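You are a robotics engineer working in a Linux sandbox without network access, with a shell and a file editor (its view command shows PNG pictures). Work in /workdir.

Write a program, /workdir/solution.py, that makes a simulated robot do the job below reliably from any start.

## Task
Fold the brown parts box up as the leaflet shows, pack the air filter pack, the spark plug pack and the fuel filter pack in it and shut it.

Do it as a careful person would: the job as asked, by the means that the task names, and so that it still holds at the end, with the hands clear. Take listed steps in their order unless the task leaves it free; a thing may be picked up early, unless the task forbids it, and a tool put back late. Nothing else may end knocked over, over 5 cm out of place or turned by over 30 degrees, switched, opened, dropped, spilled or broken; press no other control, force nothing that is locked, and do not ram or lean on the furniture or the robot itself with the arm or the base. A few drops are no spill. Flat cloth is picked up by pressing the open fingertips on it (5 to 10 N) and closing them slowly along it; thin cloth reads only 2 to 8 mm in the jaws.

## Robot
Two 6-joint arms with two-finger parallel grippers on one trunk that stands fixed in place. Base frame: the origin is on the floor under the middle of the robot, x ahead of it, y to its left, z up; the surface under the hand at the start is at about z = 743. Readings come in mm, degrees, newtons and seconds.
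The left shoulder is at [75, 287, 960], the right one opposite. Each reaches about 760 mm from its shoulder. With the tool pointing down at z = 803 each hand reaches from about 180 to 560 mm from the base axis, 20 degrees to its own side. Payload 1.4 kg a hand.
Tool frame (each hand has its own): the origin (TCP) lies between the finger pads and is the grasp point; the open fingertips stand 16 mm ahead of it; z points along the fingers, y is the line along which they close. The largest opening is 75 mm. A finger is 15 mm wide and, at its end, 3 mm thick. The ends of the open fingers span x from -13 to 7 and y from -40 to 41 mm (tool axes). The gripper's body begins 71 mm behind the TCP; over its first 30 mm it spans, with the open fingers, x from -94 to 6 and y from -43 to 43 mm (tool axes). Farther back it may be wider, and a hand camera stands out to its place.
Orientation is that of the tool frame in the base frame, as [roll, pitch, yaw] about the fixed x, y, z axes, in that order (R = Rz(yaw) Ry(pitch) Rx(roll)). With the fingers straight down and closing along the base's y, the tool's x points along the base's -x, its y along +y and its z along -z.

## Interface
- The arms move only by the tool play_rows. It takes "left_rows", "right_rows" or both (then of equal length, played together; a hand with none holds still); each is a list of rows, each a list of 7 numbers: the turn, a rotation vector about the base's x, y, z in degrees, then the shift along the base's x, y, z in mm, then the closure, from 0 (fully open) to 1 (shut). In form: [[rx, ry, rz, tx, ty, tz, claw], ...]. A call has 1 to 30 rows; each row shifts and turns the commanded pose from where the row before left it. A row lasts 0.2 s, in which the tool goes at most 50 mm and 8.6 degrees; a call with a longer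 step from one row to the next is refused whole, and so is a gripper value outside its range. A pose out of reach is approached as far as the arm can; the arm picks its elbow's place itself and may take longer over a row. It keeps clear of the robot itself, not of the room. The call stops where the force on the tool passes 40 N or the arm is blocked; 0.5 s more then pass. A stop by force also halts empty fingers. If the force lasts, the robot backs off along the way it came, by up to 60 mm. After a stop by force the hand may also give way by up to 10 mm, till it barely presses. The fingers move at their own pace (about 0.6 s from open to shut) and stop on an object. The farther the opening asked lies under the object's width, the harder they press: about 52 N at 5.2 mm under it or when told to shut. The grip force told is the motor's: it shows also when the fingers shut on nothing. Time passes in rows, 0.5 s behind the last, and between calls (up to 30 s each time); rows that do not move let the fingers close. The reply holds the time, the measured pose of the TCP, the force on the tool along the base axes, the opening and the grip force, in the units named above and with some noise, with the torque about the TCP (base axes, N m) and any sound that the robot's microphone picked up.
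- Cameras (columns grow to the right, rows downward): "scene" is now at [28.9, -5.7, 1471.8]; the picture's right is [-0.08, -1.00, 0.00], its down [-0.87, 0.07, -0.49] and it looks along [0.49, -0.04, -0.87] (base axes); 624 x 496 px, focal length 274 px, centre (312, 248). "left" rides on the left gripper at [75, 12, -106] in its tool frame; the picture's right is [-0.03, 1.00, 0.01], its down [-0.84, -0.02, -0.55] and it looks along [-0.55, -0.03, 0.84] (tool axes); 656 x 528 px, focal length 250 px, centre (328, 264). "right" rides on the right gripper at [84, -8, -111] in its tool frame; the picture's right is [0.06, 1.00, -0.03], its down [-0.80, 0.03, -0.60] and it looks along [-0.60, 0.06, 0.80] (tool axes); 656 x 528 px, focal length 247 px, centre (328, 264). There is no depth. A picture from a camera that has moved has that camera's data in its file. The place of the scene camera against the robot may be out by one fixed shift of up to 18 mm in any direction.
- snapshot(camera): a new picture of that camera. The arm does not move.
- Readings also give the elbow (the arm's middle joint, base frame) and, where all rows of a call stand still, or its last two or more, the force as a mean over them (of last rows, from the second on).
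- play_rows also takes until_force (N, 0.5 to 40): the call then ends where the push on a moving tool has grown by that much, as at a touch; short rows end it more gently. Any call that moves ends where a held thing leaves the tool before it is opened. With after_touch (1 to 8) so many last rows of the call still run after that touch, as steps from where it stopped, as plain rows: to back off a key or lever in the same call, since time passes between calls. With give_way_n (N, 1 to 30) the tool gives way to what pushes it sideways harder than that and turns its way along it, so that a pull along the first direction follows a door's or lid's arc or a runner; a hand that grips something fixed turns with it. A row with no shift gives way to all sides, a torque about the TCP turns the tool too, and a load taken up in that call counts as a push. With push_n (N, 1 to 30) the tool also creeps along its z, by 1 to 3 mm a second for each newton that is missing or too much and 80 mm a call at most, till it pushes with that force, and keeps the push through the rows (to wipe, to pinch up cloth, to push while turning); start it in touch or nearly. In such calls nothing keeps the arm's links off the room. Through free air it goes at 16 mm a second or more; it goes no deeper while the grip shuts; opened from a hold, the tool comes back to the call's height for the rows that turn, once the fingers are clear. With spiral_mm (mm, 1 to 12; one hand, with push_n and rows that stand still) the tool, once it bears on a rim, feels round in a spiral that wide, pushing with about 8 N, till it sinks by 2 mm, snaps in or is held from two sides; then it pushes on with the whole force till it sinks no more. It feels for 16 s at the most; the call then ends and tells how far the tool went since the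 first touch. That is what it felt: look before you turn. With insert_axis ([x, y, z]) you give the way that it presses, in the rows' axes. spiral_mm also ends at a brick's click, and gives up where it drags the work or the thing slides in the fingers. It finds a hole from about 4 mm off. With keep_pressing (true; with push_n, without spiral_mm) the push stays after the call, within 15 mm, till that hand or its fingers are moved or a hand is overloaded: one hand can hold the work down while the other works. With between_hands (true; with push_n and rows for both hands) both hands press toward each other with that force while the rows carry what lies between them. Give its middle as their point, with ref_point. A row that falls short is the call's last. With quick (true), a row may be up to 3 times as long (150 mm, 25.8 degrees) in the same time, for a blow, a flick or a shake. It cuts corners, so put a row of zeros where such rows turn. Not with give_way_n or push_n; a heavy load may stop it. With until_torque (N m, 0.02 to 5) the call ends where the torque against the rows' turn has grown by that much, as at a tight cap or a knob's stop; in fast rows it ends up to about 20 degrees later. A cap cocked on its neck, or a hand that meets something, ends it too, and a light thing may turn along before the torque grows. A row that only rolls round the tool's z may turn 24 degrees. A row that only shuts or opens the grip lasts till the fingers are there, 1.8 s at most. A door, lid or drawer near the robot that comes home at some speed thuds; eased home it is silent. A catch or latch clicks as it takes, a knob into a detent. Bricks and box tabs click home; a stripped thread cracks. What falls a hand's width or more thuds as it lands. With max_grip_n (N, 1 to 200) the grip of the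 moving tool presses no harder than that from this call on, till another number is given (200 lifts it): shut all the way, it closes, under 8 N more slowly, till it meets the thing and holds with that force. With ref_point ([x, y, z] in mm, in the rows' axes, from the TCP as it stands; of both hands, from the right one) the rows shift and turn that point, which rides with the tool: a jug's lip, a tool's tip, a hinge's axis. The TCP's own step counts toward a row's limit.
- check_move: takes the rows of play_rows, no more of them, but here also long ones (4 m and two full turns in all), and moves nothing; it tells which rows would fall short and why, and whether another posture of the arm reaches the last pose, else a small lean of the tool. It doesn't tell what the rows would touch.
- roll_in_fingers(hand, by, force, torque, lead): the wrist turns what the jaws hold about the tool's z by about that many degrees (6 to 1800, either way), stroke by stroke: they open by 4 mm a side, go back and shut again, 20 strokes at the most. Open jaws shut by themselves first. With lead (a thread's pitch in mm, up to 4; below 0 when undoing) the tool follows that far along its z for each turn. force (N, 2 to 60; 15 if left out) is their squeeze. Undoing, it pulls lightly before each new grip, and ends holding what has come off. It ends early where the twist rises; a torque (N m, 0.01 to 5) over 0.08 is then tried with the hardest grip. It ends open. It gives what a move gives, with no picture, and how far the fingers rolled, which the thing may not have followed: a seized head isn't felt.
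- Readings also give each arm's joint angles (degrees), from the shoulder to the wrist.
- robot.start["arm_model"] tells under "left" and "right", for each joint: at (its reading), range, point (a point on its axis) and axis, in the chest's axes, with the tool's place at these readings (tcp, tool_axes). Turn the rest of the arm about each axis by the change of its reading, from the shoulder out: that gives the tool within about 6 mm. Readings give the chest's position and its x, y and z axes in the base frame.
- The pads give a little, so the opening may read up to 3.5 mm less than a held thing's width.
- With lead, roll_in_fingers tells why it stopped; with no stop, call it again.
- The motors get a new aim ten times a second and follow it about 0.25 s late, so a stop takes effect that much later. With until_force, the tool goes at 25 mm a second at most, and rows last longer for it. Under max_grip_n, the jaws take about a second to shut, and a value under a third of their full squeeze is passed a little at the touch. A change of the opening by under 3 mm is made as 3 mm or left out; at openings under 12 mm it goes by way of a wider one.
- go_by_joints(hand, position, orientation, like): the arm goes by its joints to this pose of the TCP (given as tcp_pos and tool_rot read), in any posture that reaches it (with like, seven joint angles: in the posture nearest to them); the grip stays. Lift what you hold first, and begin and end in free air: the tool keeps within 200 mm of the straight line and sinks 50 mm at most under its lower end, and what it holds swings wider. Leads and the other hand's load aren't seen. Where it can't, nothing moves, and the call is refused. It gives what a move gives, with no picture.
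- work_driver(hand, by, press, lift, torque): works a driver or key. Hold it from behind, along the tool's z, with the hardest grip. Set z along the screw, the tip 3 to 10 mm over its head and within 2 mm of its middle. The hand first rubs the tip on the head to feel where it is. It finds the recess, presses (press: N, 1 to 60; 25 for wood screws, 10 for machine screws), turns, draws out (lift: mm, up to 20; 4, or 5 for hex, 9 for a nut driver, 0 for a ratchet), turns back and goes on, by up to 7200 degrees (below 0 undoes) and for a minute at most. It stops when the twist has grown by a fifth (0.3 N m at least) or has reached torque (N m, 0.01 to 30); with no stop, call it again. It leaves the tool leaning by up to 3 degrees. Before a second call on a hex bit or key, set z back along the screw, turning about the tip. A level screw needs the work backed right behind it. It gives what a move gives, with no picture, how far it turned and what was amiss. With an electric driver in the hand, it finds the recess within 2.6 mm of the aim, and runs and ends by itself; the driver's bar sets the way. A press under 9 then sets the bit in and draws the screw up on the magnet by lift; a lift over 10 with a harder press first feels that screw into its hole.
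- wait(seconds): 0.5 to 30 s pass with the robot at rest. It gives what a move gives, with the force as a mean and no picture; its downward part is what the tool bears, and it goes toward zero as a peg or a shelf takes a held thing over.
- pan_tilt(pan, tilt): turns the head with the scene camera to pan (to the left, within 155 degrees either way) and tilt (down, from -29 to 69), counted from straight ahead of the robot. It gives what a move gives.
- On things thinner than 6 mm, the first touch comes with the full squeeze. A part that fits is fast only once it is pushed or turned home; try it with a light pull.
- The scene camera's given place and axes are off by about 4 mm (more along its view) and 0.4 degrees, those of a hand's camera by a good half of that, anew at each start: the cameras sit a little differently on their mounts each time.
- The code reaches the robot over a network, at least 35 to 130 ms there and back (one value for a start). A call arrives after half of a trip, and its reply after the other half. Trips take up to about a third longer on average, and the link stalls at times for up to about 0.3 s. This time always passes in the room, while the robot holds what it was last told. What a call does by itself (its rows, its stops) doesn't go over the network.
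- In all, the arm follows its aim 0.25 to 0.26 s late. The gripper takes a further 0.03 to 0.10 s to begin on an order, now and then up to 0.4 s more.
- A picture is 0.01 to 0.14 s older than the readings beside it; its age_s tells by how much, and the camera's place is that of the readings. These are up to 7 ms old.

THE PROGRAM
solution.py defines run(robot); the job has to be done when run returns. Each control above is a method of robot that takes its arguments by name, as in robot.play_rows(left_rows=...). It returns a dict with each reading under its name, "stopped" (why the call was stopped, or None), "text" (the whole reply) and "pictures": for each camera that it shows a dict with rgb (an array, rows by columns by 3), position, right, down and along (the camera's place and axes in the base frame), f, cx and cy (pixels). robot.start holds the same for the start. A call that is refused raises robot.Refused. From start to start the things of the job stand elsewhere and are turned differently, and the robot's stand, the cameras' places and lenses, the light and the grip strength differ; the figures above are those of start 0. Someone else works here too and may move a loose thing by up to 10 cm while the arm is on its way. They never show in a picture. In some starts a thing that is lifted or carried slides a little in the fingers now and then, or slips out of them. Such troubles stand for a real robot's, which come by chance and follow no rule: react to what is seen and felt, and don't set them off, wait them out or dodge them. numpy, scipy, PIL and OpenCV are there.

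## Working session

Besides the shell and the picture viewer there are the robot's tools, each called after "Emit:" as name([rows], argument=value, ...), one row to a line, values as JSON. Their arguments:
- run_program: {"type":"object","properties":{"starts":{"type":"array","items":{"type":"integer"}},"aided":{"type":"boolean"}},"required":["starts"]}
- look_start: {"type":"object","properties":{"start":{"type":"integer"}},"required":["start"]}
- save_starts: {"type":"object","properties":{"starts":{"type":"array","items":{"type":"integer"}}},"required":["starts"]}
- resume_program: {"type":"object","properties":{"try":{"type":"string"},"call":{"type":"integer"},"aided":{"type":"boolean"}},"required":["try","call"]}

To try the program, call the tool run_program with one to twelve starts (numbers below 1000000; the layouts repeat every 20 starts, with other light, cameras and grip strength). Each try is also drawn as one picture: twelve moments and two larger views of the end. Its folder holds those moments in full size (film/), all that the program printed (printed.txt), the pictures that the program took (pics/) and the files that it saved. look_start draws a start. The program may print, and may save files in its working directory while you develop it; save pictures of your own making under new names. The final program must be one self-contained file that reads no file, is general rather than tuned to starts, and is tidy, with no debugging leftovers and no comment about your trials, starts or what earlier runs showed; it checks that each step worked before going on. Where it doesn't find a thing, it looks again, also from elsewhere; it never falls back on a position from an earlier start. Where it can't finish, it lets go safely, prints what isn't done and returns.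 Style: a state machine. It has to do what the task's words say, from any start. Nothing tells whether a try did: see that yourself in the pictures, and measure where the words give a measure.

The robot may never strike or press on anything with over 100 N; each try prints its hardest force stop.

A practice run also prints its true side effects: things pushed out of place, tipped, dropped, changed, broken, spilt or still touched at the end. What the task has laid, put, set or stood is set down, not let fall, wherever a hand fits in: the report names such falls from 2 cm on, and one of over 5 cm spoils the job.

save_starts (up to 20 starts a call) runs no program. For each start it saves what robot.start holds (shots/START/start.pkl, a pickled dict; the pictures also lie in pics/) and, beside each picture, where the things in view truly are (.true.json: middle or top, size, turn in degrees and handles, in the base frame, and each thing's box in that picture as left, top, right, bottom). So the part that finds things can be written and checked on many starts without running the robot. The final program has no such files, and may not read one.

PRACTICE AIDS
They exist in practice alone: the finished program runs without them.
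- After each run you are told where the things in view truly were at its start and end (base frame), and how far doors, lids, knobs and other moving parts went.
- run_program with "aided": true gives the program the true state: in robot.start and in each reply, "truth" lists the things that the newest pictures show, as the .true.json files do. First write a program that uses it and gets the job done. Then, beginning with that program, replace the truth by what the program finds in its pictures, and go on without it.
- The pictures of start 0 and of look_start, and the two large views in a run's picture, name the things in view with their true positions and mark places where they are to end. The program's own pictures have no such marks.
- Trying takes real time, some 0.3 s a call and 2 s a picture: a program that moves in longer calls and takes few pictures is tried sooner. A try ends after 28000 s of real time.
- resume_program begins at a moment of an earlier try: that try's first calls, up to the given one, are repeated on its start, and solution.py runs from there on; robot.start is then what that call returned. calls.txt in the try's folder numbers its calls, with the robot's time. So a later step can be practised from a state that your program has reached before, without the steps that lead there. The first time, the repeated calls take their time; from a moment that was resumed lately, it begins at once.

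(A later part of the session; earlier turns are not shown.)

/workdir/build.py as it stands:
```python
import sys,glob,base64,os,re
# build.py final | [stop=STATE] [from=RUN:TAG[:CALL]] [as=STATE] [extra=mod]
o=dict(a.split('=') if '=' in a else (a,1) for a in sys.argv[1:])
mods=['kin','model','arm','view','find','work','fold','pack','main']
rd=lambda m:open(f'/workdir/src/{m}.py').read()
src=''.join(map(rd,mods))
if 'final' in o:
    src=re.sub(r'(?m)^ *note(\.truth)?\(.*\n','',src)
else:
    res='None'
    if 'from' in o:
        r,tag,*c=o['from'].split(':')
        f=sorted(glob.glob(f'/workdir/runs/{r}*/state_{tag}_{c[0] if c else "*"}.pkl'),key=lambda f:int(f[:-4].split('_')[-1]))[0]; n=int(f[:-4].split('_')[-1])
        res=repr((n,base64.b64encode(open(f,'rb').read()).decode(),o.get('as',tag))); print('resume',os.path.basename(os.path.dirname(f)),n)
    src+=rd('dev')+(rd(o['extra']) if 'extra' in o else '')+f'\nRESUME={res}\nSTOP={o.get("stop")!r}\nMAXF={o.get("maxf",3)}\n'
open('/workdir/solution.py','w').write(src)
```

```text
truly, at the start (base frame, mm): brown parts box middle [304.0, 97.0, 742.0], turned 20.0 degrees; air filter pack middle [562.0, -67.0, 751.0], turned 31.0 degrees; brown parts box inside top [303.0, 99.0, 743.0], turned 20.0 degrees; spark plug pack middle [396.0, -152.0, 752.0], turned 156.0 degrees; fuel filter pack middle [63.0, 497.0, 753.0], turned -66.0 degrees; brown parts box right back ear middle [382.0, 241.0, 742.0], turned to 0.0 degrees (shut 90.0, open 0.0); brown parts box right lid wing middle [335.0, 337.0, 742.0], turned to 0.0 degrees (shut 90.0, open 0.0); brown parts box back wall middle [266.0, 199.0, 742.0], turned to -0.0 degrees (shut 90.0, open 0.0); brown parts box lid middle [230.0, 295.0, 742.0], turned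 to 0.0 degrees (shut 90.0, open 0.0); brown parts box right side middle [419.0, 140.0, 742.0], turned to 0.0 degrees (shut 90.0, open 0.0); leaflet middle [544.0, 424.0, 873.0], turned -45.0 degrees; brown parts box lid flap middle [196.0, 387.0, 742.0], turned to 0.0 degrees (shut 90.0, open 0.0); brown parts box left lid wing middle [124.0, 259.0, 742.0], turned to 0.0 degrees (shut 90.0, open 0.0); brown parts box left back ear middle [151.0, 155.0, 742.0], turned to 0.0 degrees (shut 90.0, open 0.0); brown parts box left side middle [188.0, 54.0, 742.0], turned to 0.0 degrees (shut 90.0, open 0.0); brown parts box right front ear middle [456.0, 39.0, 742.0], turned to -0.0 degrees (shut 90.0, open 0.0)
truly, at the end (base frame, mm): brown parts box middle [403.0, -67.0, 742.0], turned 0.0 degrees; air filter pack middle [401.0, -67.0, 754.0], turned 90.0 degrees; brown parts box inside top [403.0, -65.0, 743.0], turned 0.0 degrees; spark plug pack middle [347.0, -65.0, 755.0], turned -90.0 degrees; fuel filter pack middle [-4.0, 451.0, 753.0], turned -67.0 degrees; brown parts box lid flap middle [403.0, 243.0, 742.0], turned to 0.0 degrees (shut 90.0, open 0.0); leaflet middle [544.0, 424.0, 873.0], turned -45.0 degrees; brown parts box wall top middle [403.0, -145.0, 795.0], turned to 90.0 degrees (shut 90.0, open 0.0); brown parts box left lid wing middle [290.0, 148.0, 742.0], turned to 0.1 degrees (shut 90.0, open 0.0); brown parts box front wall middle [403.0, -148.0, 768.0], turned to 89.5 degrees (shut 90.0, open 0.0); brown parts box inner wall middle [403.0, -141.0, 769.0], turned to 89.2 degrees (shut 90.0, open 0.0); brown parts box lid middle [403.0, 145.0, 742.0], turned to -0.0 degrees (shut 90.0, open 0.0); brown parts box left side middle [306.0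, -67.0, 768.0], turned to 89.2 degrees (shut 90.0, open 0.0); brown parts box right lid wing middle [515.0, 148.0, 742.0], turned to 0.1 degrees (shut 90.0, open 0.0)
truly, parts that move: brown parts box right back ear turns from 90 (shut) to 0 (open) degrees: 0 at the start, -18.5 to 163.2 on the way, 85.5 at the end; brown parts box right lid wing turns from 90 (shut) to 0 (open) degrees: 0 at the start, 0 to 0.1 on the way, 0.1 at the end; brown parts box back wall turns from 90 (shut) to 0 (open) degrees: -0 at the start, -0.7 to 0.1 on the way, 0 at the end; brown parts box lid turns from 90 (shut) to 0 (open) degrees: 0 at the start, 0 to 0.5 on the way, -0 at the end; brown parts box right side turns from 90 (shut) to 0 (open) degrees: 0 at the start, 0 to 143.1 on the way, 89.2 at the end; brown parts box lid flap turns from 90 (shut) to 0 (open) degrees: 0 at the start, 0 to 0 on the way, 0 at the end; brown parts box left lid wing turns from 90 (shut) to 0 (open) degrees: 0 at the start, 0 to 0.1 on the way, 0.1 at the end; brown parts box left back ear turns from 90 (shut) to 0 (open) degrees: 0 at the start, -20.5 to 161.1 on the way, 86.4 at the end
Trouble in packing: the fuel filter pack is not between the fingers
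Trouble in packing: the fuel filter pack is not to be seen
Trouble in packing: the fuel filter pack is not to be seen
Trouble in packing: the fuel filter pack is not to be seen
Trouble in packing: the fuel filter pack is not to be seen
Not done: packing, folding the wings and the flap, folding the back wall up, shutting the lid, pressing the lid home.

start 127: the program ran to its end; ended at 1035 s after 695 calls; force stops 0; side effects: none; picture: runs/096_start127/film.png
truly, at the start (base frame, mm): brown parts box middle [307.0, 6.0, 748.0], turned 5.0 degrees; air filter pack middle [408.0, 338.0, 758.0], turned 141.0 degrees; brown parts box inside top [307.0, 7.0, 749.0], turned 5.0 degrees; spark plug pack middle [227.0, -332.0, 758.0], turned -26.0 degrees; fuel filter pack middle [366.0, -322.0, 758.0], turned 13.0 degrees; brown parts box back wall middle [298.0, 113.0, 748.0], turned to -0.0 degrees (shut 90.0, open 0.0); brown parts box left side middle [185.0, -6.0, 748.0], turned to 0.0 degrees (shut 90.0, open 0.0); brown parts box left back ear middle [175.0, 102.0, 748.0], turned to 0.0 degrees (shut 90.0, open 0.0); brown parts box inner wall middle [323.0, -161.0, 748.0], turned to -0.0 degrees (shut 90.0, open 0.0); brown parts box wall top middle [320.0, -132.0, 748.0], turned to -0.0 degrees (shut 90.0, open 0.0); brown parts box front wall middle [317.0, -102.0, 748.0], turned to -0.0 degrees (shut 90.0, open 0.0); brown parts box right side middle [430.0, 17.0, 748.0], turned to 0.0 degrees (shut 90.0, open 0.0); brown parts box left front ear middle [195.0, -113.0, 748.0], turned to -0.0 degrees (shut 90.0, open 0.0); brown parts box right back ear middle [420.0, 124.0, 748.0], turned to 0.0 degrees (shut 90.0, open 0.0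); brown parts box lid middle [288.0, 216.0, 748.0], turned to 0.0 degrees (shut 90.0, open 0.0); brown parts box left lid wing middle [176.0, 209.0, 748.0], turned to 0.0 degrees (shut 90.0, open 0.0)
truly, at the end (base frame, mm): brown parts box wall top middle [385.0, -175.0, 801.0], turned to 89.5 degrees (shut 90.0, open 0.0); brown parts box front wall middle [385.0, -179.0, 774.0], turned to 89.5 degrees (shut 90.0, open 0.0); brown parts box inner wall middle [385.0, -172.0, 775.0], turned to 89.8 degrees (shut 90.0, open 0.0); brown parts box left side middle [292.0, -93.0, 774.0], turned to 89.6 degrees (shut 90.0, open 0.0); brown parts box left lid wing middle [299.0, -89.0, 778.0], turned to 95.2 degrees (shut 90.0, open 0.0); brown parts box lid middle [389.0, -90.0, 798.0], turned to 94.1 degrees (shut 90.0, open 0.0); brown parts box right lid wing middle [480.0, -97.0, 778.0], turned to 92.0 degrees (shut 90.0, open 0.0); brown parts box right side middle [485.0, -101.0, 774.0], turned to 89.6 degrees (shut 90.0, open 0.0)
truly, parts that move: brown parts box back wall turns from 90 (shut) to 0 (open) degrees: -0 at the start, -0.4 to 90.5 on the way, 87.7 at the end; brown parts box left side turns from 90 (shut) to 0 (open) degrees: 0 at the start, 0 to 145 on the way, 89.6 at the end; brown parts box left back ear turns from 90 (shut) to 0 (open) degrees: 0 at the start, -23.3 to 163.5 on the way, 89.5 at the end; brown parts box inner wall turns from 90 (shut) to 0 (open) degrees: -0 at the start, -0.2 to 109.8 on the way, 89.8 at the end; brown parts box wall top turns from 90 (shut) to 0 (open) degrees: -0 at the start, -0.1 to 97.1 on the way, 89.5 at the end; brown parts box front wall turns from 90 (shut) to 0 (open) degrees: -0 at the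 start, -0.1 to 90.5 on the way, 89.5 at the end; brown parts box right side turns from 90 (shut) to 0 (open) degrees: 0 at the start, 0 to 151.1 on the way, 89.6 at the end; brown parts box left front ear turns from 90 (shut) to 0 (open) degrees: -0 at the start, -23.3 to 161.2 on the way, 89.6 at the end
Trouble in making room: the fingers have not got down round the air filter pack
The box is folded, packed and shut.

start 128: the program ran to its end; ended at 1021 s after 682 calls; force stops 0; side effects: none; picture: runs/096_start128/film.png
truly, at the start (base frame, mm): brown parts box middle [339.0, 13.0, 736.0], turned 162.0 degrees; air filter pack middle [488.0, 267.0, 745.0], turned -165.0 degrees; brown parts box inside top [338.0, 11.0, 737.0], turned 162.0 degrees; spark plug pack middle [465.0, -252.0, 747.0], turned 88.0 degrees; fuel filter pack middle [428.0, -394.0, 747.0], turned -31.0 degrees; brown parts box left lid wing middle [378.0, -226.0, 736.0], turned to 0.0 degrees (shut 90.0, open 0.0); brown parts box front wall middle [373.0, 116.0, 736.0], turned to -0.0 degrees (shut 90.0, open 0.0); brown parts box right front ear middle [256.0, 154.0, 736.0], turned to -0.0 degrees (shut 90.0, open 0.0); brown parts box wall top middle [382.0, 144.0, 736.0], turned to -0.0 degrees (shut 90.0, open 0.0); brown parts box inner wall middle [391.0, 172.0, 736.0], turned to -0.0 degrees (shut 90.0, open 0.0); brown parts box right side middle [222.0, 51.0, 736.0], turned to 0.0 degrees (shut 90.0, open 0.0); brown parts box lid middle [272.0, -188.0, 736.0], turned to 0.0 degrees (shut 90.0, open 0.0); brown parts box lid flap middle [242.0, -281.0, 736.0], turned to 0.0 degrees (shut 90.0, open 0.0); brown parts box left back ear middle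 [422.0, -128.0, 736.0], turned to 0.0 degrees (shut 90.0, open 0.0); brown parts box left front ear middle [489.0, 76.0, 736.0], turned to -0.0 degrees (shut 90.0, open 0.0); brown parts box left side middle [456.0, -26.0, 736.0], turned to 0.0 degrees (shut 90.0, open 0.0)
truly, at the end (base frame, mm): brown parts box middle [395.0, 87.0, 736.0], turned 180.0 degrees; brown parts box wall top middle [395.0, 166.0, 789.0], turned to 88.2 degrees (shut 90.0, open 0.0); brown parts box front wall middle [395.0, 169.0, 763.0], turned to 89.5 degrees (shut 90.0, open 0.0); brown parts box inner wall middle [395.0, 162.0, 763.0], turned to 91.0 degrees (shut 90.0, open 0.0); brown parts box lid flap middle [395.0, 158.0, 760.0], turned to 85.1 degrees (shut 90.0, open 0.0); brown parts box right side middle [298.0, 87.0, 763.0], turned to 89.7 degrees (shut 90.0, open 0.0); brown parts box right lid wing middle [303.0, 83.0, 765.0], turned to 91.0 degrees (shut 90.0, open 0.0); brown parts box lid middle [395.0, 80.0, 786.0], turned to 94.7 degrees (shut 90.0, open 0.0)
truly, parts that move: brown parts box left lid wing turns from 90 (shut) to 0 (open) degrees: 0 at the start, 0 to 172 on the way, 92.1 at the end; brown parts box front wall turns from 90 (shut) to 0 (open) degrees: -0 at the start, -0.1 to 90.5 on the way, 89.5 at the end; brown parts box right front ear turns from 90 (shut) to 0 (open) degrees: -0 at the start, -22.2 to 159.9 on the way, 89.6 at the end; brown parts box wall top turns from 90 (shut) to 0 (open) degrees: -0 at the start, -0.3 to 96.3 on the way, 88.2 at the end; brown parts box inner wall turns from 90 (shut) to 0 (open) degrees: -0 at the start, -0 to 108.5 on the way, 91 at the end; brown parts box right side turns from 90 (shut)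 to 0 (open) degrees: 0 at the start, 0 to 144.5 on the way, 89.7 at the end; brown parts box lid turns from 90 (shut) to 0 (open) degrees: 0 at the start, -0.9 to 94.7 on the way, 94.7 at the end; brown parts box lid flap turns from 90 (shut) to 0 (open) degrees: 0 at the start, 0 to 117.4 on the way, 85.1 at the end
The box is folded, packed and shut.

start 129: the program ran to its end; ended at 1028 s after 693 calls; force stops 0; side effects: none; picture: runs/096_start129/film.png
truly, at the start (base frame, mm): brown parts box middle [519.0, 120.0, 742.0], turned 21.0 degrees; air filter pack middle [424.0, -154.0, 752.0], turned -22.0 degrees; brown parts box inside top [518.0, 122.0, 743.0], turned 21.0 degrees; spark plug pack middle [570.0, 475.0, 753.0], turned 170.0 degrees; fuel filter pack middle [453.0, -308.0, 752.0], turned -91.0 degrees; brown parts box left back ear middle [365.0, 177.0, 742.0], turned to 0.0 degrees (shut 90.0, open 0.0); brown parts box left lid wing middle [337.0, 281.0, 742.0], turned to 0.0 degrees (shut 90.0, open 0.0); brown parts box left front ear middle [442.0, -24.0, 742.0], turned to -0.0 degrees (shut 90.0, open 0.0); brown parts box lid middle [444.0, 317.0, 742.0], turned to 0.0 degrees (shut 90.0, open 0.0); brown parts box back wall middle [480.0, 221.0, 742.0], turned to -0.0 degrees (shut 90.0, open 0.0); brown parts box left side middle [404.0, 76.0, 742.0], turned to 0.0 degrees (shut 90.0, open 0.0); brown parts box lid flap middle [409.0, 409.0, 742.0], turned to 0.0 degrees (shut 90.0, open 0.0); brown parts box front wall middle [557.0, 19.0, 742.0], turned to -0.0 degrees (shut 90.0, open 0.0); brown parts box wall top middle [568.0, -9.0, 742.0], turned to -0.0 degrees (shut 90.0, open 0.0); brown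 parts box inner wall middle [578.0, -37.0, 742.0], turned to -0.0 degrees (shut 90.0, open 0.0); brown parts box right lid wing middle [548.0, 360.0, 742.0], turned to 0.0 degrees (shut 90.0, open 0.0)
truly, at the end (base frame, mm): brown parts box wall top middle [402.0, -176.0, 795.0], turned to 89.3 degrees (shut 90.0, open 0.0); brown parts box front wall middle [402.0, -179.0, 768.0], turned to 89.5 degrees (shut 90.0, open 0.0); brown parts box inner wall middle [402.0, -172.0, 769.0], turned to 90.0 degrees (shut 90.0, open 0.0); brown parts box left side middle [308.0, -94.0, 768.0], turned to 89.7 degrees (shut 90.0, open 0.0); brown parts box left lid wing middle [313.0, -90.0, 771.0], turned to 91.6 degrees (shut 90.0, open 0.0); brown parts box lid middle [405.0, -90.0, 792.0], turned to 94.6 degrees (shut 90.0, open 0.0); brown parts box right lid wing middle [496.0, -96.0, 771.0], turned to 91.8 degrees (shut 90.0, open 0.0); brown parts box right side middle [501.0, -101.0, 768.0], turned to 89.7 degrees (shut 90.0, open 0.0)
truly, parts that move: brown parts box left back ear turns from 90 (shut) to 0 (open) degrees: 0 at the start, -19.6 to 165.2 on the way, 89.5 at the end; brown parts box left lid wing turns from 90 (shut) to 0 (open) degrees: 0 at the start, 0 to 172 on the way, 91.6 at the end; brown parts box left front ear turns from 90 (shut) to 0 (open) degrees: -0 at the start, -19.6 to 160.8 on the way, 89.6 at the end; brown parts box lid turns from 90 (shut) to 0 (open) degrees: 0 at the start, -0.8 to 94.6 on the way, 94.6 at the end; brown parts box back wall turns from 90 (shut) to 0 (open) degrees: -0 at the start, -0.3 to 90.5 on the way, 87.8 at the end; brown parts box left side turns from 90 (shut) to 0 (open) degrees: 0 at the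 start, 0 to 143.5 on the way, 89.7 at the end; brown parts box lid flap turns from 90 (shut) to 0 (open) degrees: 0 at the start, 0 to 126 on the way, 85.2 at the end; brown parts box front wall turns from 90 (shut) to 0 (open) degrees: -0 at the start, -0.1 to 90.5 on the way, 89.5 at the end
The box is folded, packed and shut.

start 130: the program ran to its end; ended at 1133 s after 739 calls; force stops 0; side effects: none; picture: runs/096_start130/film.png
truly, at the start (base frame, mm): brown parts box middle [455.0, -155.0, 732.0], turned -29.0 degrees; air filter pack middle [441.0, 268.0, 741.0], turned 13.0 degrees; brown parts box inside top [456.0, -153.0, 734.0], turned -29.0 degrees; spark plug pack middle [217.0, -262.0, 742.0], turned 57.0 degrees; fuel filter pack middle [426.0, -541.0, 742.0], turned -12.0 degrees; brown parts box inner wall middle [373.0, -301.0, 732.0], turned to -0.0 degrees (shut 90.0, open 0.0); brown parts box wall top middle [387.0, -275.0, 732.0], turned to -0.0 degrees (shut 90.0, open 0.0); brown parts box left front ear middle [295.0, -188.0, 732.0], turned to -0.0 degrees (shut 90.0, open 0.0); brown parts box left back ear middle [400.0, -1.0, 732.0], turned to 0.0 degrees (shut 90.0, open 0.0); brown parts box left side middle [347.0, -94.0, 732.0], turned to 0.0 degrees (shut 90.0, open 0.0); brown parts box front wall middle [402.0, -249.0, 732.0], turned to -0.0 degrees (shut 90.0, open 0.0); brown parts box left lid wing middle [462.0, 88.0, 732.0], turned to 0.0 degrees (shut 90.0, open 0.0); brown parts box right front ear middle [509.0, -309.0, 732.0], turned to -0.0 degrees (shut 90.0, open 0.0); brown parts box back wall middle [508.0, -60.0, 732.0], turned to -0.0 degrees (shut 90.0, open 0.0); brown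 parts box lid middle [558.0, 30.0, 732.0], turned to 0.0 degrees (shut 90.0, open 0.0); brown parts box right side middle [562.0, -215.0, 732.0], turned to 0.0 degrees (shut 90.0, open 0.0)
truly, at the end (base frame, mm): brown parts box wall top middle [406.0, -151.0, 785.0], turned to 88.1 degrees (shut 90.0, open 0.0); brown parts box front wall middle [406.0, -154.0, 759.0], turned to 89.5 degrees (shut 90.0, open 0.0); brown parts box inner wall middle [406.0, -147.0, 759.0], turned to 91.2 degrees (shut 90.0, open 0.0); brown parts box left side middle [310.0, -72.0, 759.0], turned to 89.7 degrees (shut 90.0, open 0.0); brown parts box left lid wing middle [315.0, -67.0, 761.0], turned to 90.1 degrees (shut 90.0, open 0.0); brown parts box lid middle [407.0, -65.0, 782.0], turned to 94.7 degrees (shut 90.0, open 0.0)
truly, parts that move: brown parts box inner wall turns from 90 (shut) to 0 (open) degrees: -0 at the start, -0 to 108.9 on the way, 91.2 at the end; brown parts box wall top turns from 90 (shut) to 0 (open) degrees: -0 at the start, -0.5 to 97.2 on the way, 88.1 at the end; brown parts box left front ear turns from 90 (shut) to 0 (open) degrees: -0 at the start, -18 to 159.5 on the way, 89.6 at the end; brown parts box left back ear turns from 90 (shut) to 0 (open) degrees: 0 at the start, -18 to 161.9 on the way, 89.6 at the end; brown parts box left side turns from 90 (shut) to 0 (open) degrees: 0 at the start, 0 to 142.9 on the way, 89.7 at the end; brown parts box front wall turns from 90 (shut) to 0 (open) degrees: -0 at the start, -0.4 to 90.5 on the way, 89.5 at the end; brown parts box left lid wing turns from 90 (shut) to 0 (open) degrees: 0 at the start, 0 to 172 on the way, 90.1 at the end; brown parts box right front ear turns from 90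 (shut) to 0 (open) degrees: -0 at the start, -30.9 to 160.7 on the way, 89.6 at the end
The box is folded, packed and shut.

start 131: the program ran to its end; ended at 852 s after 520 calls; force stops 0; side effects: none; picture: runs/096_start131/film.png
truly, at the start (base frame, mm): brown parts box middle [351.0, -48.0, 742.0], turned -15.0 degrees; air filter pack middle [449.0, -318.0, 752.0], turned -47.0 degrees; brown parts box inside top [352.0, -46.0, 743.0], turned -15.0 degrees; spark plug pack middle [287.0, -309.0, 752.0], turned 77.0 degrees; fuel filter pack middle [343.0, 340.0, 752.0], turned 141.0 degrees; brown parts box left back ear middle [260.0, 87.0, 742.0], turned to 0.0 degrees (shut 90.0, open 0.0); brown parts box left side middle [232.0, -17.0, 742.0], turned to 0.0 degrees (shut 90.0, open 0.0); brown parts box back wall middle [379.0, 57.0, 742.0], turned to -0.0 degrees (shut 90.0, open 0.0); brown parts box left lid wing middle [297.0, 188.0, 742.0], turned to 0.0 degrees (shut 90.0, open 0.0); brown parts box left front ear middle [205.0, -121.0, 742.0], turned to -0.0 degrees (shut 90.0, open 0.0); brown parts box lid middle [405.0, 156.0, 742.0], turned to 0.0 degrees (shut 90.0, open 0.0); brown parts box inner wall middle [309.0, -210.0, 742.0], turned to -0.0 degrees (shut 90.0, open 0.0); brown parts box wall top middle [316.0, -182.0, 742.0], turned to -0.0 degrees (shut 90.0, open 0.0); brown parts box front wall middle [324.0, -153.0, 742.0], turned to -0.0 degrees (shut 90.0, open 0.0); brown parts box right front ear middle [443.0, -183.0, 742.0], turned to -0.0 degrees (shut 90.0, open 0.0); brown parts box right back ear middle [498.0, 25.0, 742.0], turned to 0.0 degrees (shut 90.0, open 0.0)
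truly, at the end (base frame, mm): brown parts box middle [384.0, -80.0, 742.0], turned -3.0 degrees; air filter pack middle [396.0, -371.0, 752.0], turned 0.0 degrees; brown parts box inside top [384.0, -78.0, 743.0], turned -3.0 degrees; spark plug pack middle [384.0, -430.0, 752.0], turned 1.0 degrees; fuel filter pack middle [343.0, 340.0, 752.0], turned 141.0 degrees; brown parts box inner wall middle [378.0, -179.0, 813.0], turned to 21.2 degrees (shut 90.0, open 0.0); brown parts box wall top middle [378.0, -193.0, 787.0], turned to 47.1 degrees (shut 90.0, open 0.0); brown parts box left front ear middle [309.0, -155.0, 771.0], turned to 87.5 degrees (shut 90.0, open 0.0); brown parts box front wall middle [379.0, -178.0, 763.0], turned to 52.2 degrees (shut 90.0, open 0.0); brown parts box lid flap middle [401.0, 229.0, 742.0], turned to 0.1 degrees (shut 90.0, open 0.0); brown parts box left lid wing middle [284.0, 141.0, 742.0], turned to 0.1 degrees (shut 90.0, open 0.0); brown parts box right front ear middle [449.0, -164.0, 771.0], turned to 85.7 degrees (shut 90.0, open 0.0); brown parts box left side middle [285.0, -74.0, 768.0], turned to 83.5 degrees (shut 90.0, open 0.0); brown parts box lid middle [396.0, 131.0, 742.0], turned to 0.0 degrees (shut 90.0, open 0.0); green shorts middle [402.0, -785.0, 767.0], its own corners (two of the hem, then the upper outer ends) [[445.0, -824.0, 742.0], [442.0, -697.0, 741.0], [443.0, -756.0, 753.0], [491.0, -787.0, 742.0]], the middle of its top edge [429.0, -645.0, 774.0], 24% lying open; brown parts box right side middle [483.0, -85.0, 768.0], turned to 84.7 degrees (shut 90.0, open 0.0)
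truly, parts that move: brown parts box left back ear turns from 90 (shut) to 0 (open) degrees: 0 at the start, -20.4 to 166.8 on the way, 88.9 at the end; brown parts box left side turns from 90 (shut) to 0 (open) degrees: 0 at the start, 0 to 144 on the way, 83.5 at the end; brown parts box back wall turns from 90 (shut) to 0 (open) degrees: -0 at the start, -6.6 to 0.4 on the way, -0 at the end; brown parts box left lid wing turns from 90 (shut) to 0 (open) degrees: 0 at the start, 0 to 0.1 on the way, 0.1 at the end; brown parts box left front ear turns from 90 (shut) to 0 (open) degrees: -0 at the start, -20.5 to 160.1 on the way, 87.5 at the end; brown parts box lid turns from 90 (shut) to 0 (open) degrees: 0 at the start, -0.1 to 3.6 on the way, 0 at the end; brown parts box inner wall turns from 90 (shut) to 0 (open) degrees: -0 at the start, -1.3 to 46.2 on the way, 21.2 at the end; brown parts box wall top turns from 90 (shut) to 0 (open) degrees: -0 at the start, -0.1 to 90.1 on the way, 47.1 at the end
Trouble in folding the ears in: the ear bear+ has stuck at 40 degrees
Trouble in rolling the front wall over: the front wall is not rolled up between the fingers
Trouble in rolling the front wall over: the front wall is not rolled up between the fingers
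Trouble in rolling the front wall over: the front wall is not rolled up between the fingers
Trouble in rolling the front wall over: the front wall is not rolled up between the fingers
Trouble in rolling the front wall over: the front wall is not rolled up between the fingers
Not done: rolling the front wall over, locking its tabs, packing, folding the wings and the flap, folding the back wall up, shutting the lid, pressing the lid home.
```

View /workdir/runs/096_start126/film.png

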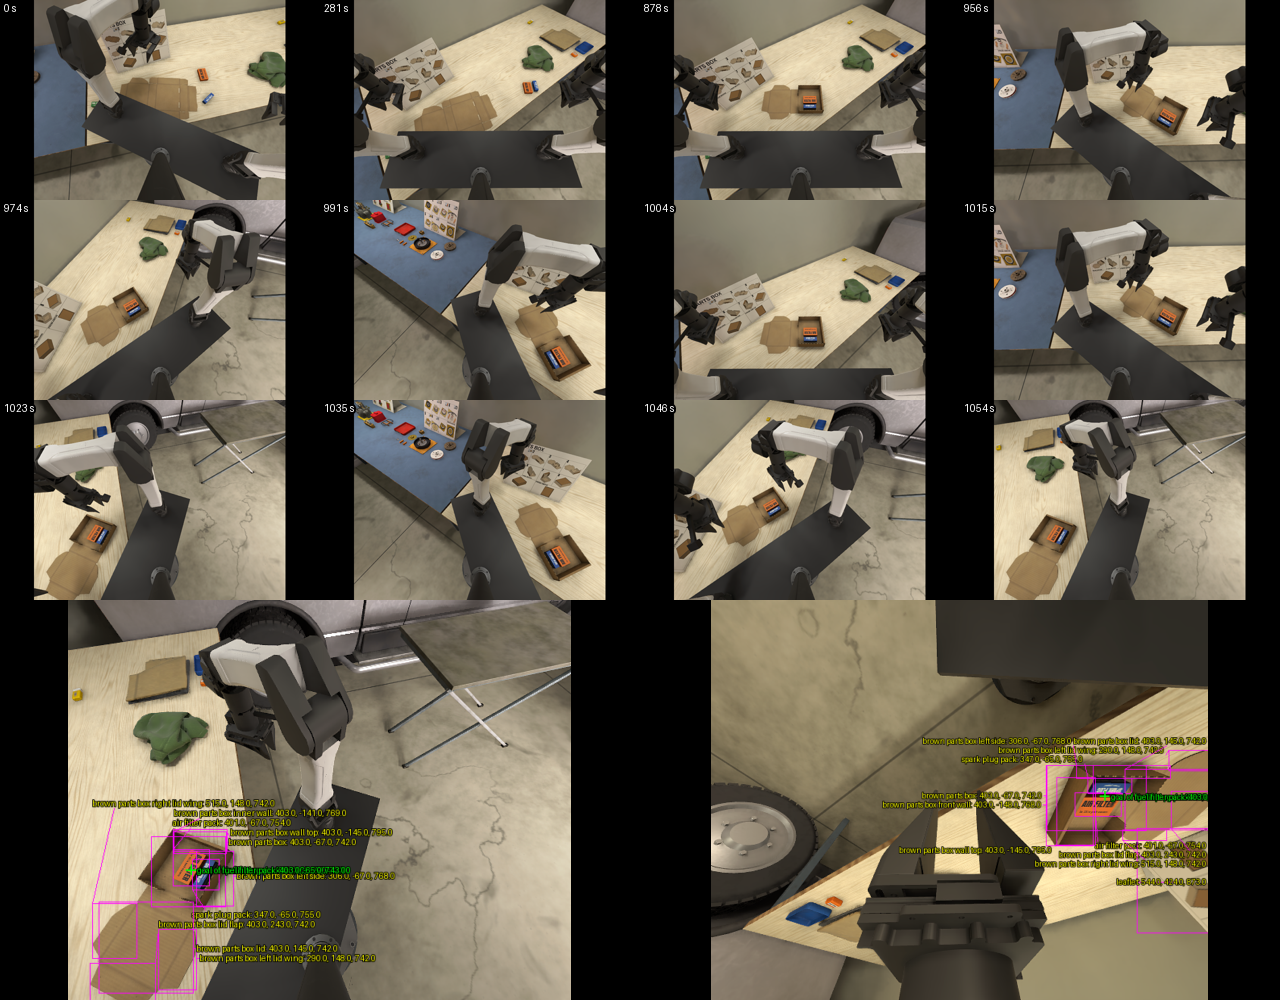

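```bash
cd /workdir; ls runs/096_start131 runs/096_start131/pics | head -80; sed -n 1,3p runs/096_start131/calls.txt | cut -c1-300; cat src/dev.py; cat tmp/st.py
```

```text
runs/096_start131:
calls.txt
film
film.png
pics
printed.txt
solution.py

runs/096_start131/pics:
000_left.json
000_left.png
000_right.json
000_right.png
000_scene.json
000_scene.png
003_scene.json
003_scene.png
007_left.json
007_left.png
010_left.json
010_left.png
017_right.json
017_right.png
020_right.json
020_right.png
024_scene.json
024_scene.png
026_scene.json
026_scene.png
029_right.json
029_right.png
047_right.json
047_right.png
052_scene.json
052_scene.png
056_right.json
056_right.png
074_right.json
074_right.png
079_scene.json
079_scene.png
081_scene.json
081_scene.png
105_scene.json
105_scene.png
125_scene.json
125_scene.png
128_left.json
128_left.png
132_left.json
132_left.png
135_left.json
135_left.png
139_left.json
139_left.png
145_right.json
145_right.png
148_right.json
148_right.png
151_right.json
151_right.png
155_right.json
155_right.png
162_right.json
162_right.png
168_right.json
168_right.png
175_right.json
175_right.png
180_right.json
180_right.png
186_right.json
186_right.png
193_right.json
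193_right.png
202_right.json
202_right.png
243_left.json
243_left.png
278_left.json
1 3.0 s play_rows
2 4.2 s pan_tilt
3 4.3 s snapshot

import pickle, base64, zlib, io, traceback, sys, copy
np.set_printoptions(suppress=True, linewidth=200, precision=1)
SHORT = {'left side': 'side-', 'right side': 'side+', 'left front ear': 'fear-', 'right front ear': 'fear+', 'left back ear': 'bear-', 'right back ear': 'bear+', 'front wall': 'front', 'wall top': 'rim', 'inner wall': 'inner', 'back wall': 'back', 'lid': 'lid', 'lid flap': 'flap', 'left lid wing': 'wing-', 'right lid wing': 'wing+'}
class Proxy:
    def __init__(s, robot, n=0):
        s._r = robot; s.n = n; s.start = robot.start; s.Refused = robot.Refused; s.truth = {}; s.t = 0
        s._note(robot.start)
    def _note(s, r):
        for t in r.get('truth', []) or []:
            s.truth[t['name'].replace('brown parts box ', '')] = t
        s.t = r.get('t', s.t)
        known = ('t:', 'every row', 'stops so far', 'chest', 'head', 'taken') + tuple(h + k for h in ('left_', 'right_') for k in ('tcp_pos', 'tool_rot', 'contact_force', 'wrist_torque', 'grip_', 'joint a', 'elbow', 'mean force')) + ('left joints allow', 'right joints allow')
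        for line in r.get('text', '').splitlines():
            if not line.startswith(known): print('   #', s.n, line[:200])
    def __getattr__(s, k):
        f = getattr(s._r, k)
        def g(**kw):
            r = f(**kw); s.n += 1; s._note(r); return r
        return g
class _P(pickle.Pickler):
    def persistent_id(s, o):
        if isinstance(o, Proxy): return 'robot'
        if isinstance(o, type) and o.__name__ in globals() and globals()[o.__name__] is o and o.__module__ == Proxy.__module__: return 'c:' + o.__name__
class _U(pickle.Unpickler):
    def persistent_load(s, i): return s.robot if i == 'robot' else globals()[i[2:]]
def save_state(job, tag):
    f = io.BytesIO(); _P(f).dump(job.__dict__)
    open('state_%s_%d.pkl' % (tag, job.rig.robot.n), 'wb').write(zlib.compress(f.getvalue()))
    open('views.pkl', 'wb').write(pickle.dumps(VIEWS))
def load_state(robot):
    u = _U(io.BytesIO(zlib.decompress(base64.b64decode(RESUME[1])))); u.robot = Proxy(robot, RESUME[0])
    job = Job(u.robot) if 'arm_model' in robot.start else Job.__new__(Job); job.__dict__.update(u.load())
    return job
LAST = {}; VIEWS = []; STOP = None
def true_angles(job):
    swap = {'+': '-', '-': '+'} if job.flip[1, 1] < 0 else {}
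    return {SHORT[k][:-1] + swap.get(SHORT[k][-1], SHORT[k][-1]): t['now'] for k, t in job.rig.robot.truth.items() if k in SHORT}
def note(*a, end='\n'):
    print(' ' if end else '', *a, end=end)
def _truth(job, *cams, tag=''):
    r = job.rig.robot
    if not r.truth: return
    for c in cams or ('scene',): job.look(c); VIEWS[-1]['tag'] = tag
    b = r.truth.get('brown parts box', {})
    print('T', tag, 'n%d' % r.n, *['%.0f' % v for v in (*b['centre'], b['yaw'], b['tilt'])] if b else '', 'd', (job.box[:3, 3] - b['centre']).round() if b else '',
          ' '.join('%s=%.0f' % (k, v) for k, v in true_angles(job).items() if abs(v - LAST.get(k, 0)) > 1.9 and LAST.update({k: v}) is None))
    for k in PACKS:
        t = r.truth.get(k)
        if t and np.abs(np.array(t['centre']) - LAST.get(k, 0)).max() > 2: LAST[k] = t['centre']; print('T  ', k[:5], t['centre'], t['yaw'], t['tilt'], t['size'])
note.truth = _truth
_look = Workplace.look
def _logged_look(job, camera):
    v = _look(job, camera); r = job.rig.robot
    VIEWS.append(dict(n=r.n, cam=camera, C=v.camera(), tint=v.tint, f=v.f, centre=v.centre, gripper=cv2.imencode('.png', v.gripper)[1], box=job.box.copy(), angles=dict(job.angles), true=true_angles(job), tag='',
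                      truth=copy.deepcopy({k: r.truth[k] for k in ('brown parts box', *PACKS) if k in r.truth}), hands={h: (a.true_pose(), a.width, a.q_read.copy()) for h, a in job.arm.items()}))
    return v
Workplace.look = _logged_look
def _after(name):
    f = getattr(Job, name)
    def g(job, *a, **k):
        out = f(job, *a, **k)
        hand = next((x for x in a if isinstance(x, str) and x in HANDS), None)
        _truth(job, 'scene', tag=name + (':' + a[0] if a and isinstance(a[0], str) else ''))
        return out
    setattr(Job, name, g)
for _n in ('fold_side', 'fold_ear', 'crease_rim', 'latch_front', 'press_down', 'fold_lid_panel', 'raise_back', 'swing_lid', 'inspect'): _after(_n)
def run(robot):
    job, state = (load_state(robot), RESUME[2]) if RESUME else (Job(Proxy(robot)), 'survey')
    failures, failed = Counter(), False
    if not hasattr(job, 'balked'): job.balked = Counter()
    try:
        while state not in (None, 'done', STOP) and failures[state] < MAXF and job.visits[state] < 8:
            try:
                if failed: state, failed = job.take_stock(state), False
                print('== ', state, 'call', job.rig.robot.n, 't', job.rig.robot.t); job.visits[state] += 1
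                state = getattr(job, state)()
                _truth(job, tag='end'); save_state(job, state)
            except (Trouble, robot.Refused) as e:
                print('!! Trouble', state, job.rig.robot.n, e, *[f.name for f in traceback.extract_tb(e.__traceback__)][2:]); failures[state] += 1; failed = True
                job.stand_clear(); _truth(job, tag='clear'); save_state(job, 'trouble')
    except Exception: traceback.print_exc(file=sys.stdout); save_state(job, 'error')
    print('FINAL', state, ' '.join('%s=%.0f' % kv for kv in true_angles(job).items()))
    print(' ' * 3000)
# load a saved job state offline: from st import *; job=load('055_start6','clear')
import sys,glob,zlib,io,pickle; sys.path.insert(0,'/workdir/tmp')
from u import *
__name0=__name__
for _n in ('kin','model','arm','view','find','work','fold','pack','main','dev'): exec(compile(open(f'/workdir/src/{_n}.py').read(),_n,'exec'))
def load(run,tag,k=0):
    f=sorted(glob.glob(f'/workdir/runs/{run}*/state_{tag}_*.pkl'),key=lambda f:int(f[:-4].split('_')[-1]))[k]
    u=_U(io.BytesIO(zlib.decompress(open(f,'rb').read()))); u.robot=None
    job=Job.__new__(Job); job.__dict__.update(u.load()); return job
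def benchmap(v,be):
    cells=np.stack(np.mgrid[:300,:500],-1)*3+be.ORIGIN
    m=sample(v.rgb[...,::-1].astype(np.float32),v.project(np.dstack([cells,np.full((300,500),be.z)])),0.0); m=np.clip(m*200/np.percentile(m,95),0,255).astype(np.uint8)
    m[np.abs(be.rooms)<2.5]=(255,0,255); m[np.abs(be.depths)<2]=(255,255,0); return m[::-1,::-1]
```

```bash
cd /workdir && python3 build.py stop=wings maxf=2
```

```text
(no output)
```

Emit:
run_program(starts=[120,126,131], aided=true)

```text
start 120: the program ran to its end; ended at 728 s after 528 calls; force stops 0; side effects: none; picture: runs/097_start120/film.png
truly, at the start (base frame, mm): brown parts box middle [376.0, -61.0, 744.0], turned 11.0 degrees; air filter pack middle [496.0, 367.0, 753.0], turned 2.0 degrees; brown parts box inside top [376.0, -60.0, 746.0], turned 11.0 degrees; spark plug pack middle [508.0, -373.0, 756.0], turned -12.0 degrees; fuel filter pack middle [581.0, -200.0, 754.0], turned -77.0 degrees; brown parts box back wall middle [356.0, 45.0, 744.0], turned to -0.0 degrees (shut 90.0, open 0.0); brown parts box lid middle [338.0, 147.0, 744.0], turned to 0.0 degrees (shut 90.0, open 0.0); brown parts box left lid wing middle [226.0, 129.0, 744.0], turned to 0.0 degrees (shut 90.0, open 0.0); brown parts box left back ear middle [236.0, 22.0, 744.0], turned to 0.0 degrees (shut 90.0, open 0.0); brown parts box lid flap middle [320.0, 243.0, 744.0], turned to 0.0 degrees (shut 90.0, open 0.0); brown parts box right lid wing middle [448.0, 170.0, 744.0], turned to 0.0 degrees (shut 90.0, open 0.0); brown parts box right back ear middle [477.0, 67.0, 744.0], turned to 0.0 degrees (shut 90.0, open 0.0); brown parts box left side middle [255.0, -84.0, 744.0], turned to 0.0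 degrees (shut 90.0, open 0.0); brown parts box right side middle [497.0, -39.0, 744.0], turned to 0.0 degrees (shut 90.0, open 0.0); brown parts box front wall middle [396.0, -168.0, 744.0], turned to -0.0 degrees (shut 90.0, open 0.0); brown parts box left front ear middle [275.0, -189.0, 744.0], turned to -0.0 degrees (shut 90.0, open 0.0)
truly, at the end (base frame, mm): brown parts box middle [381.0, -75.0, 744.0], turned -2.0 degrees; air filter pack middle [374.0, -83.0, 756.0], turned -93.0 degrees; brown parts box inside top [381.0, -74.0, 746.0], turned -2.0 degrees; spark plug pack middle [324.0, -74.0, 759.0], turned 87.0 degrees; fuel filter pack middle [436.0, -80.0, 757.0], turned 88.0 degrees; brown parts box right side middle [478.0, -79.0, 771.0], turned to 89.2 degrees (shut 90.0, open 0.0); brown parts box wall top middle [378.0, -154.0, 797.0], turned to 90.1 degrees (shut 90.0, open 0.0); brown parts box right front ear middle [445.0, -156.0, 771.0], turned to 89.6 degrees (shut 90.0, open 0.0); brown parts box right back ear middle [452.0, 3.0, 771.0], turned to 84.0 degrees (shut 90.0, open 0.0); brown parts box inner wall middle [378.0, -150.0, 771.0], turned to 89.2 degrees (shut 90.0, open 0.0); brown parts box front wall middle [378.0, -157.0, 771.0], turned to 89.5 degrees (shut 90.0, open 0.0); brown parts box back wall middle [386.0, 33.0, 744.0], turned to 0.0 degrees (shut 90.0, open 0.0); brown parts box left back ear middle [317.0, 7.0, 771.0], turned to 87.6 degrees (shut 90.0, open 0.0); brown parts box left side middle [284.0, -71.0, 771.0], turned to 89.2 degrees (shut 90.0, open 0.0); brown parts box lid middle [390.0, 136.0, 744.0], turned to -0.0 degrees (shut 90.0, open 0.0); brown parts box right lid wing middle [503.0, 134.0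, 744.0], turned to 0.0 degrees (shut 90.0, open 0.0)
truly, parts that move: brown parts box back wall turns from 90 (shut) to 0 (open) degrees: -0 at the start, -4.9 to -0 on the way, 0 at the end; brown parts box lid turns from 90 (shut) to 0 (open) degrees: 0 at the start, 0 to 3.5 on the way, -0 at the end; brown parts box left lid wing turns from 90 (shut) to 0 (open) degrees: 0 at the start, 0 to 0.1 on the way, 0 at the end; brown parts box left back ear turns from 90 (shut) to 0 (open) degrees: 0 at the start, -21 to 163.2 on the way, 87.6 at the end; brown parts box lid flap turns from 90 (shut) to 0 (open) degrees: 0 at the start, 0 to 0.1 on the way, 0.1 at the end; brown parts box right lid wing turns from 90 (shut) to 0 (open) degrees: 0 at the start, 0 to 0.1 on the way, 0 at the end; brown parts box right back ear turns from 90 (shut) to 0 (open) degrees: 0 at the start, -23.5 to 161.6 on the way, 84 at the end; brown parts box left side turns from 90 (shut) to 0 (open) degrees: 0 at the start, 0 to 144 on the way, 89.2 at the end

start 126: the program ran to its end; ended at 867 s after 650 calls; force stops 0; side effects: none; picture: runs/097_start126/film.png
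truly, at the start (base frame, mm): brown parts box middle [304.0, 97.0, 742.0], turned 20.0 degrees; air filter pack middle [562.0, -67.0, 751.0], turned 31.0 degrees; brown parts box inside top [303.0, 99.0, 743.0], turned 20.0 degrees; spark plug pack middle [396.0, -152.0, 752.0], turned 156.0 degrees; fuel filter pack middle [63.0, 497.0, 753.0], turned -66.0 degrees; brown parts box right back ear middle [382.0, 241.0, 742.0], turned to 0.0 degrees (shut 90.0, open 0.0); brown parts box right lid wing middle [335.0, 337.0, 742.0], turned to 0.0 degrees (shut 90.0, open 0.0); brown parts box back wall middle [266.0, 199.0, 742.0], turned to -0.0 degrees (shut 90.0, open 0.0); brown parts box lid middle [230.0, 295.0, 742.0], turned to 0.0 degrees (shut 90.0, open 0.0); brown parts box right side middle [419.0, 140.0, 742.0], turned to 0.0 degrees (shut 90.0, open 0.0); leaflet middle [544.0, 424.0, 873.0], turned -45.0 degrees; brown parts box lid flap middle [196.0, 387.0, 742.0], turned to 0.0 degrees (shut 90.0, open 0.0); brown parts box left lid wing middle [124.0, 259.0, 742.0], turned to 0.0 degrees (shut 90.0, open 0.0); brown parts box left back ear middle [151.0, 155.0, 742.0], turned to 0.0 degrees (shut 90.0, open 0.0); brown parts box left side middle [188.0, 54.0, 742.0], turned to 0.0 degrees (shut 90.0, open 0.0); brown parts box right front ear middle [456.0, 39.0, 742.0], turned to -0.0 degrees (shut 90.0, open 0.0)
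truly, at the end (base frame, mm): brown parts box middle [403.0, -69.0, 742.0], turned 0.0 degrees; air filter pack middle [403.0, -66.0, 754.0], turned 90.0 degrees; brown parts box inside top [403.0, -67.0, 743.0], turned 0.0 degrees; spark plug pack middle [346.0, -71.0, 755.0], turned -90.0 degrees; fuel filter pack middle [459.0, -74.0, 756.0], turned 90.0 degrees; brown parts box right side middle [500.0, -69.0, 768.0], turned to 89.2 degrees (shut 90.0, open 0.0); brown parts box right back ear middle [471.0, 10.0, 769.0], turned to 87.7 degrees (shut 90.0, open 0.0); brown parts box wall top middle [403.0, -147.0, 795.0], turned to 90.0 degrees (shut 90.0, open 0.0); brown parts box right front ear middle [470.0, -147.0, 769.0], turned to 89.6 degrees (shut 90.0, open 0.0); brown parts box inner wall middle [403.0, -144.0, 769.0], turned to 89.3 degrees (shut 90.0, open 0.0); brown parts box front wall middle [403.0, -151.0, 768.0], turned to 89.5 degrees (shut 90.0, open 0.0); brown parts box back wall middle [403.0, 39.0, 742.0], turned to 0.0 degrees (shut 90.0, open 0.0); brown parts box left back ear middle [335.0, 12.0, 769.0], turned to 85.6 degrees (shut 90.0, open 0.0); brown parts box left side middle [306.0, -69.0, 768.0], turned to 89.2 degrees (shut 90.0, open 0.0); brown parts box lid middle [403.0, 142.0, 742.0], turned to -0.0 degrees (shut 90.0, open 0.0); brown parts box right lid wing middle [516.0, 146.0, 742.0], turned to 0.1 degrees (shut 90.0, open 0.0)
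truly, parts that move: brown parts box right back ear turns from 90 (shut) to 0 (open) degrees: 0 at the start, -18.9 to 165.1 on the way, 87.7 at the end; brown parts box right lid wing turns from 90 (shut) to 0 (open) degrees: 0 at the start, 0 to 0.1 on the way, 0.1 at the end; brown parts box back wall turns from 90 (shut) to 0 (open) degrees: -0 at the start, -0.2 to 0.1 on the way, 0 at the end; brown parts box lid turns from 90 (shut) to 0 (open) degrees: 0 at the start, -0.1 to 0.1 on the way, -0 at the end; brown parts box right side turns from 90 (shut) to 0 (open) degrees: 0 at the start, 0 to 143.3 on the way, 89.2 at the end; brown parts box lid flap turns from 90 (shut) to 0 (open) degrees: 0 at the start, 0 to 0 on the way, 0 at the end; brown parts box left lid wing turns from 90 (shut) to 0 (open) degrees: 0 at the start, 0 to 0.1 on the way, 0.1 at the end; brown parts box left back ear turns from 90 (shut) to 0 (open) degrees: 0 at the start, -20.5 to 161.9 on the way, 85.6 at the end

start 131: the program ran to its end; ended at 873 s after 610 calls; force stops 0; side effects: none; picture: runs/097_start131/film.png
truly, at the start (base frame, mm): brown parts box middle [351.0, -48.0, 742.0], turned -15.0 degrees; air filter pack middle [449.0, -318.0, 752.0], turned -47.0 degrees; brown parts box inside top [352.0, -46.0, 743.0], turned -15.0 degrees; spark plug pack middle [287.0, -309.0, 752.0], turned 77.0 degrees; fuel filter pack middle [343.0, 340.0, 752.0], turned 141.0 degrees; brown parts box left back ear middle [260.0, 87.0, 742.0], turned to 0.0 degrees (shut 90.0, open 0.0); brown parts box left side middle [232.0, -17.0, 742.0], turned to 0.0 degrees (shut 90.0, open 0.0); brown parts box back wall middle [379.0, 57.0, 742.0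], turned to -0.0 degrees (shut 90.0, open 0.0); brown parts box left lid wing middle [297.0, 188.0, 742.0], turned to 0.0 degrees (shut 90.0, open 0.0); brown parts box left front ear middle [205.0, -121.0, 742.0], turned to -0.0 degrees (shut 90.0, open 0.0); brown parts box lid middle [405.0, 156.0, 742.0], turned to 0.0 degrees (shut 90.0, open 0.0); brown parts box inner wall middle [309.0, -210.0, 742.0], turned to -0.0 degrees (shut 90.0, open 0.0); brown parts box wall top middle [316.0, -182.0, 742.0], turned to -0.0 degrees (shut 90.0, open 0.0); brown parts box front wall middle [324.0, -153.0, 742.0], turned to -0.0 degrees (shut 90.0, open 0.0); brown parts box right front ear middle [443.0, -183.0, 742.0], turned to -0.0 degrees (shut 90.0, open 0.0); brown parts box right back ear middle [498.0, 25.0, 742.0], turned to 0.0 degrees (shut 90.0, open 0.0)
truly, at the end (base frame, mm): brown parts box middle [392.0, -52.0, 742.0], turned 1.0 degrees; air filter pack middle [392.0, -49.0, 755.0], turned 91.0 degrees; brown parts box inside top [392.0, -50.0, 743.0], turned 1.0 degrees; spark plug pack middle [338.0, -47.0, 755.0], turned 91.0 degrees; fuel filter pack middle [449.0, -53.0, 755.0], turned 91.0 degrees; brown parts box right side middle [489.0, -51.0, 768.0], turned to 89.2 degrees (shut 90.0, open 0.0); brown parts box right back ear middle [459.0, 32.0, 769.0], turned to 80.8 degrees (shut 90.0, open 0.0); brown parts box wall top middle [393.0, -130.0, 795.0], turned to 89.7 degrees (shut 90.0, open 0.0); brown parts box right front ear middle [460.0, -129.0, 769.0], turned to 89.6 degrees (shut 90.0, open 0.0); brown parts box inner wall middle [393.0, -126.0, 769.0], turned to 89.5 degrees (shut 90.0, open 0.0); brown parts box front wall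 middle [393.0, -133.0, 768.0], turned to 89.5 degrees (shut 90.0, open 0.0); brown parts box back wall middle [391.0, 57.0, 742.0], turned to 0.0 degrees (shut 90.0, open 0.0); brown parts box left back ear middle [324.0, 26.0, 769.0], turned to 89.4 degrees (shut 90.0, open 0.0); brown parts box left side middle [295.0, -53.0, 768.0], turned to 89.2 degrees (shut 90.0, open 0.0); brown parts box lid middle [390.0, 160.0, 742.0], turned to -0.0 degrees (shut 90.0, open 0.0); brown parts box right lid wing middle [502.0, 164.0, 742.0], turned to 0.1 degrees (shut 90.0, open 0.0)
truly, parts that move: brown parts box left back ear turns from 90 (shut) to 0 (open) degrees: 0 at the start, -22.3 to 166.5 on the way, 89.4 at the end; brown parts box left side turns from 90 (shut) to 0 (open) degrees: 0 at the start, 0 to 144.5 on the way, 89.2 at the end; brown parts box back wall turns from 90 (shut) to 0 (open) degrees: -0 at the start, -1.9 to 0.1 on the way, 0 at the end; brown parts box left lid wing turns from 90 (shut) to 0 (open) degrees: 0 at the start, 0 to 0.1 on the way, 0.1 at the end; brown parts box left front ear turns from 90 (shut) to 0 (open) degrees: -0 at the start, -22.4 to 160.6 on the way, 89.6 at the end; brown parts box lid turns from 90 (shut) to 0 (open) degrees: 0 at the start, -0.6 to 0.2 on the way, -0 at the end; brown parts box inner wall turns from 90 (shut) to 0 (open) degrees: -0 at the start, -0 to 108.1 on the way, 89.5 at the end; brown parts box wall top turns from 90 (shut) to 0 (open) degrees: -0 at the start, -0.1 to 97.2 on the way, 89.7 at the end
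```

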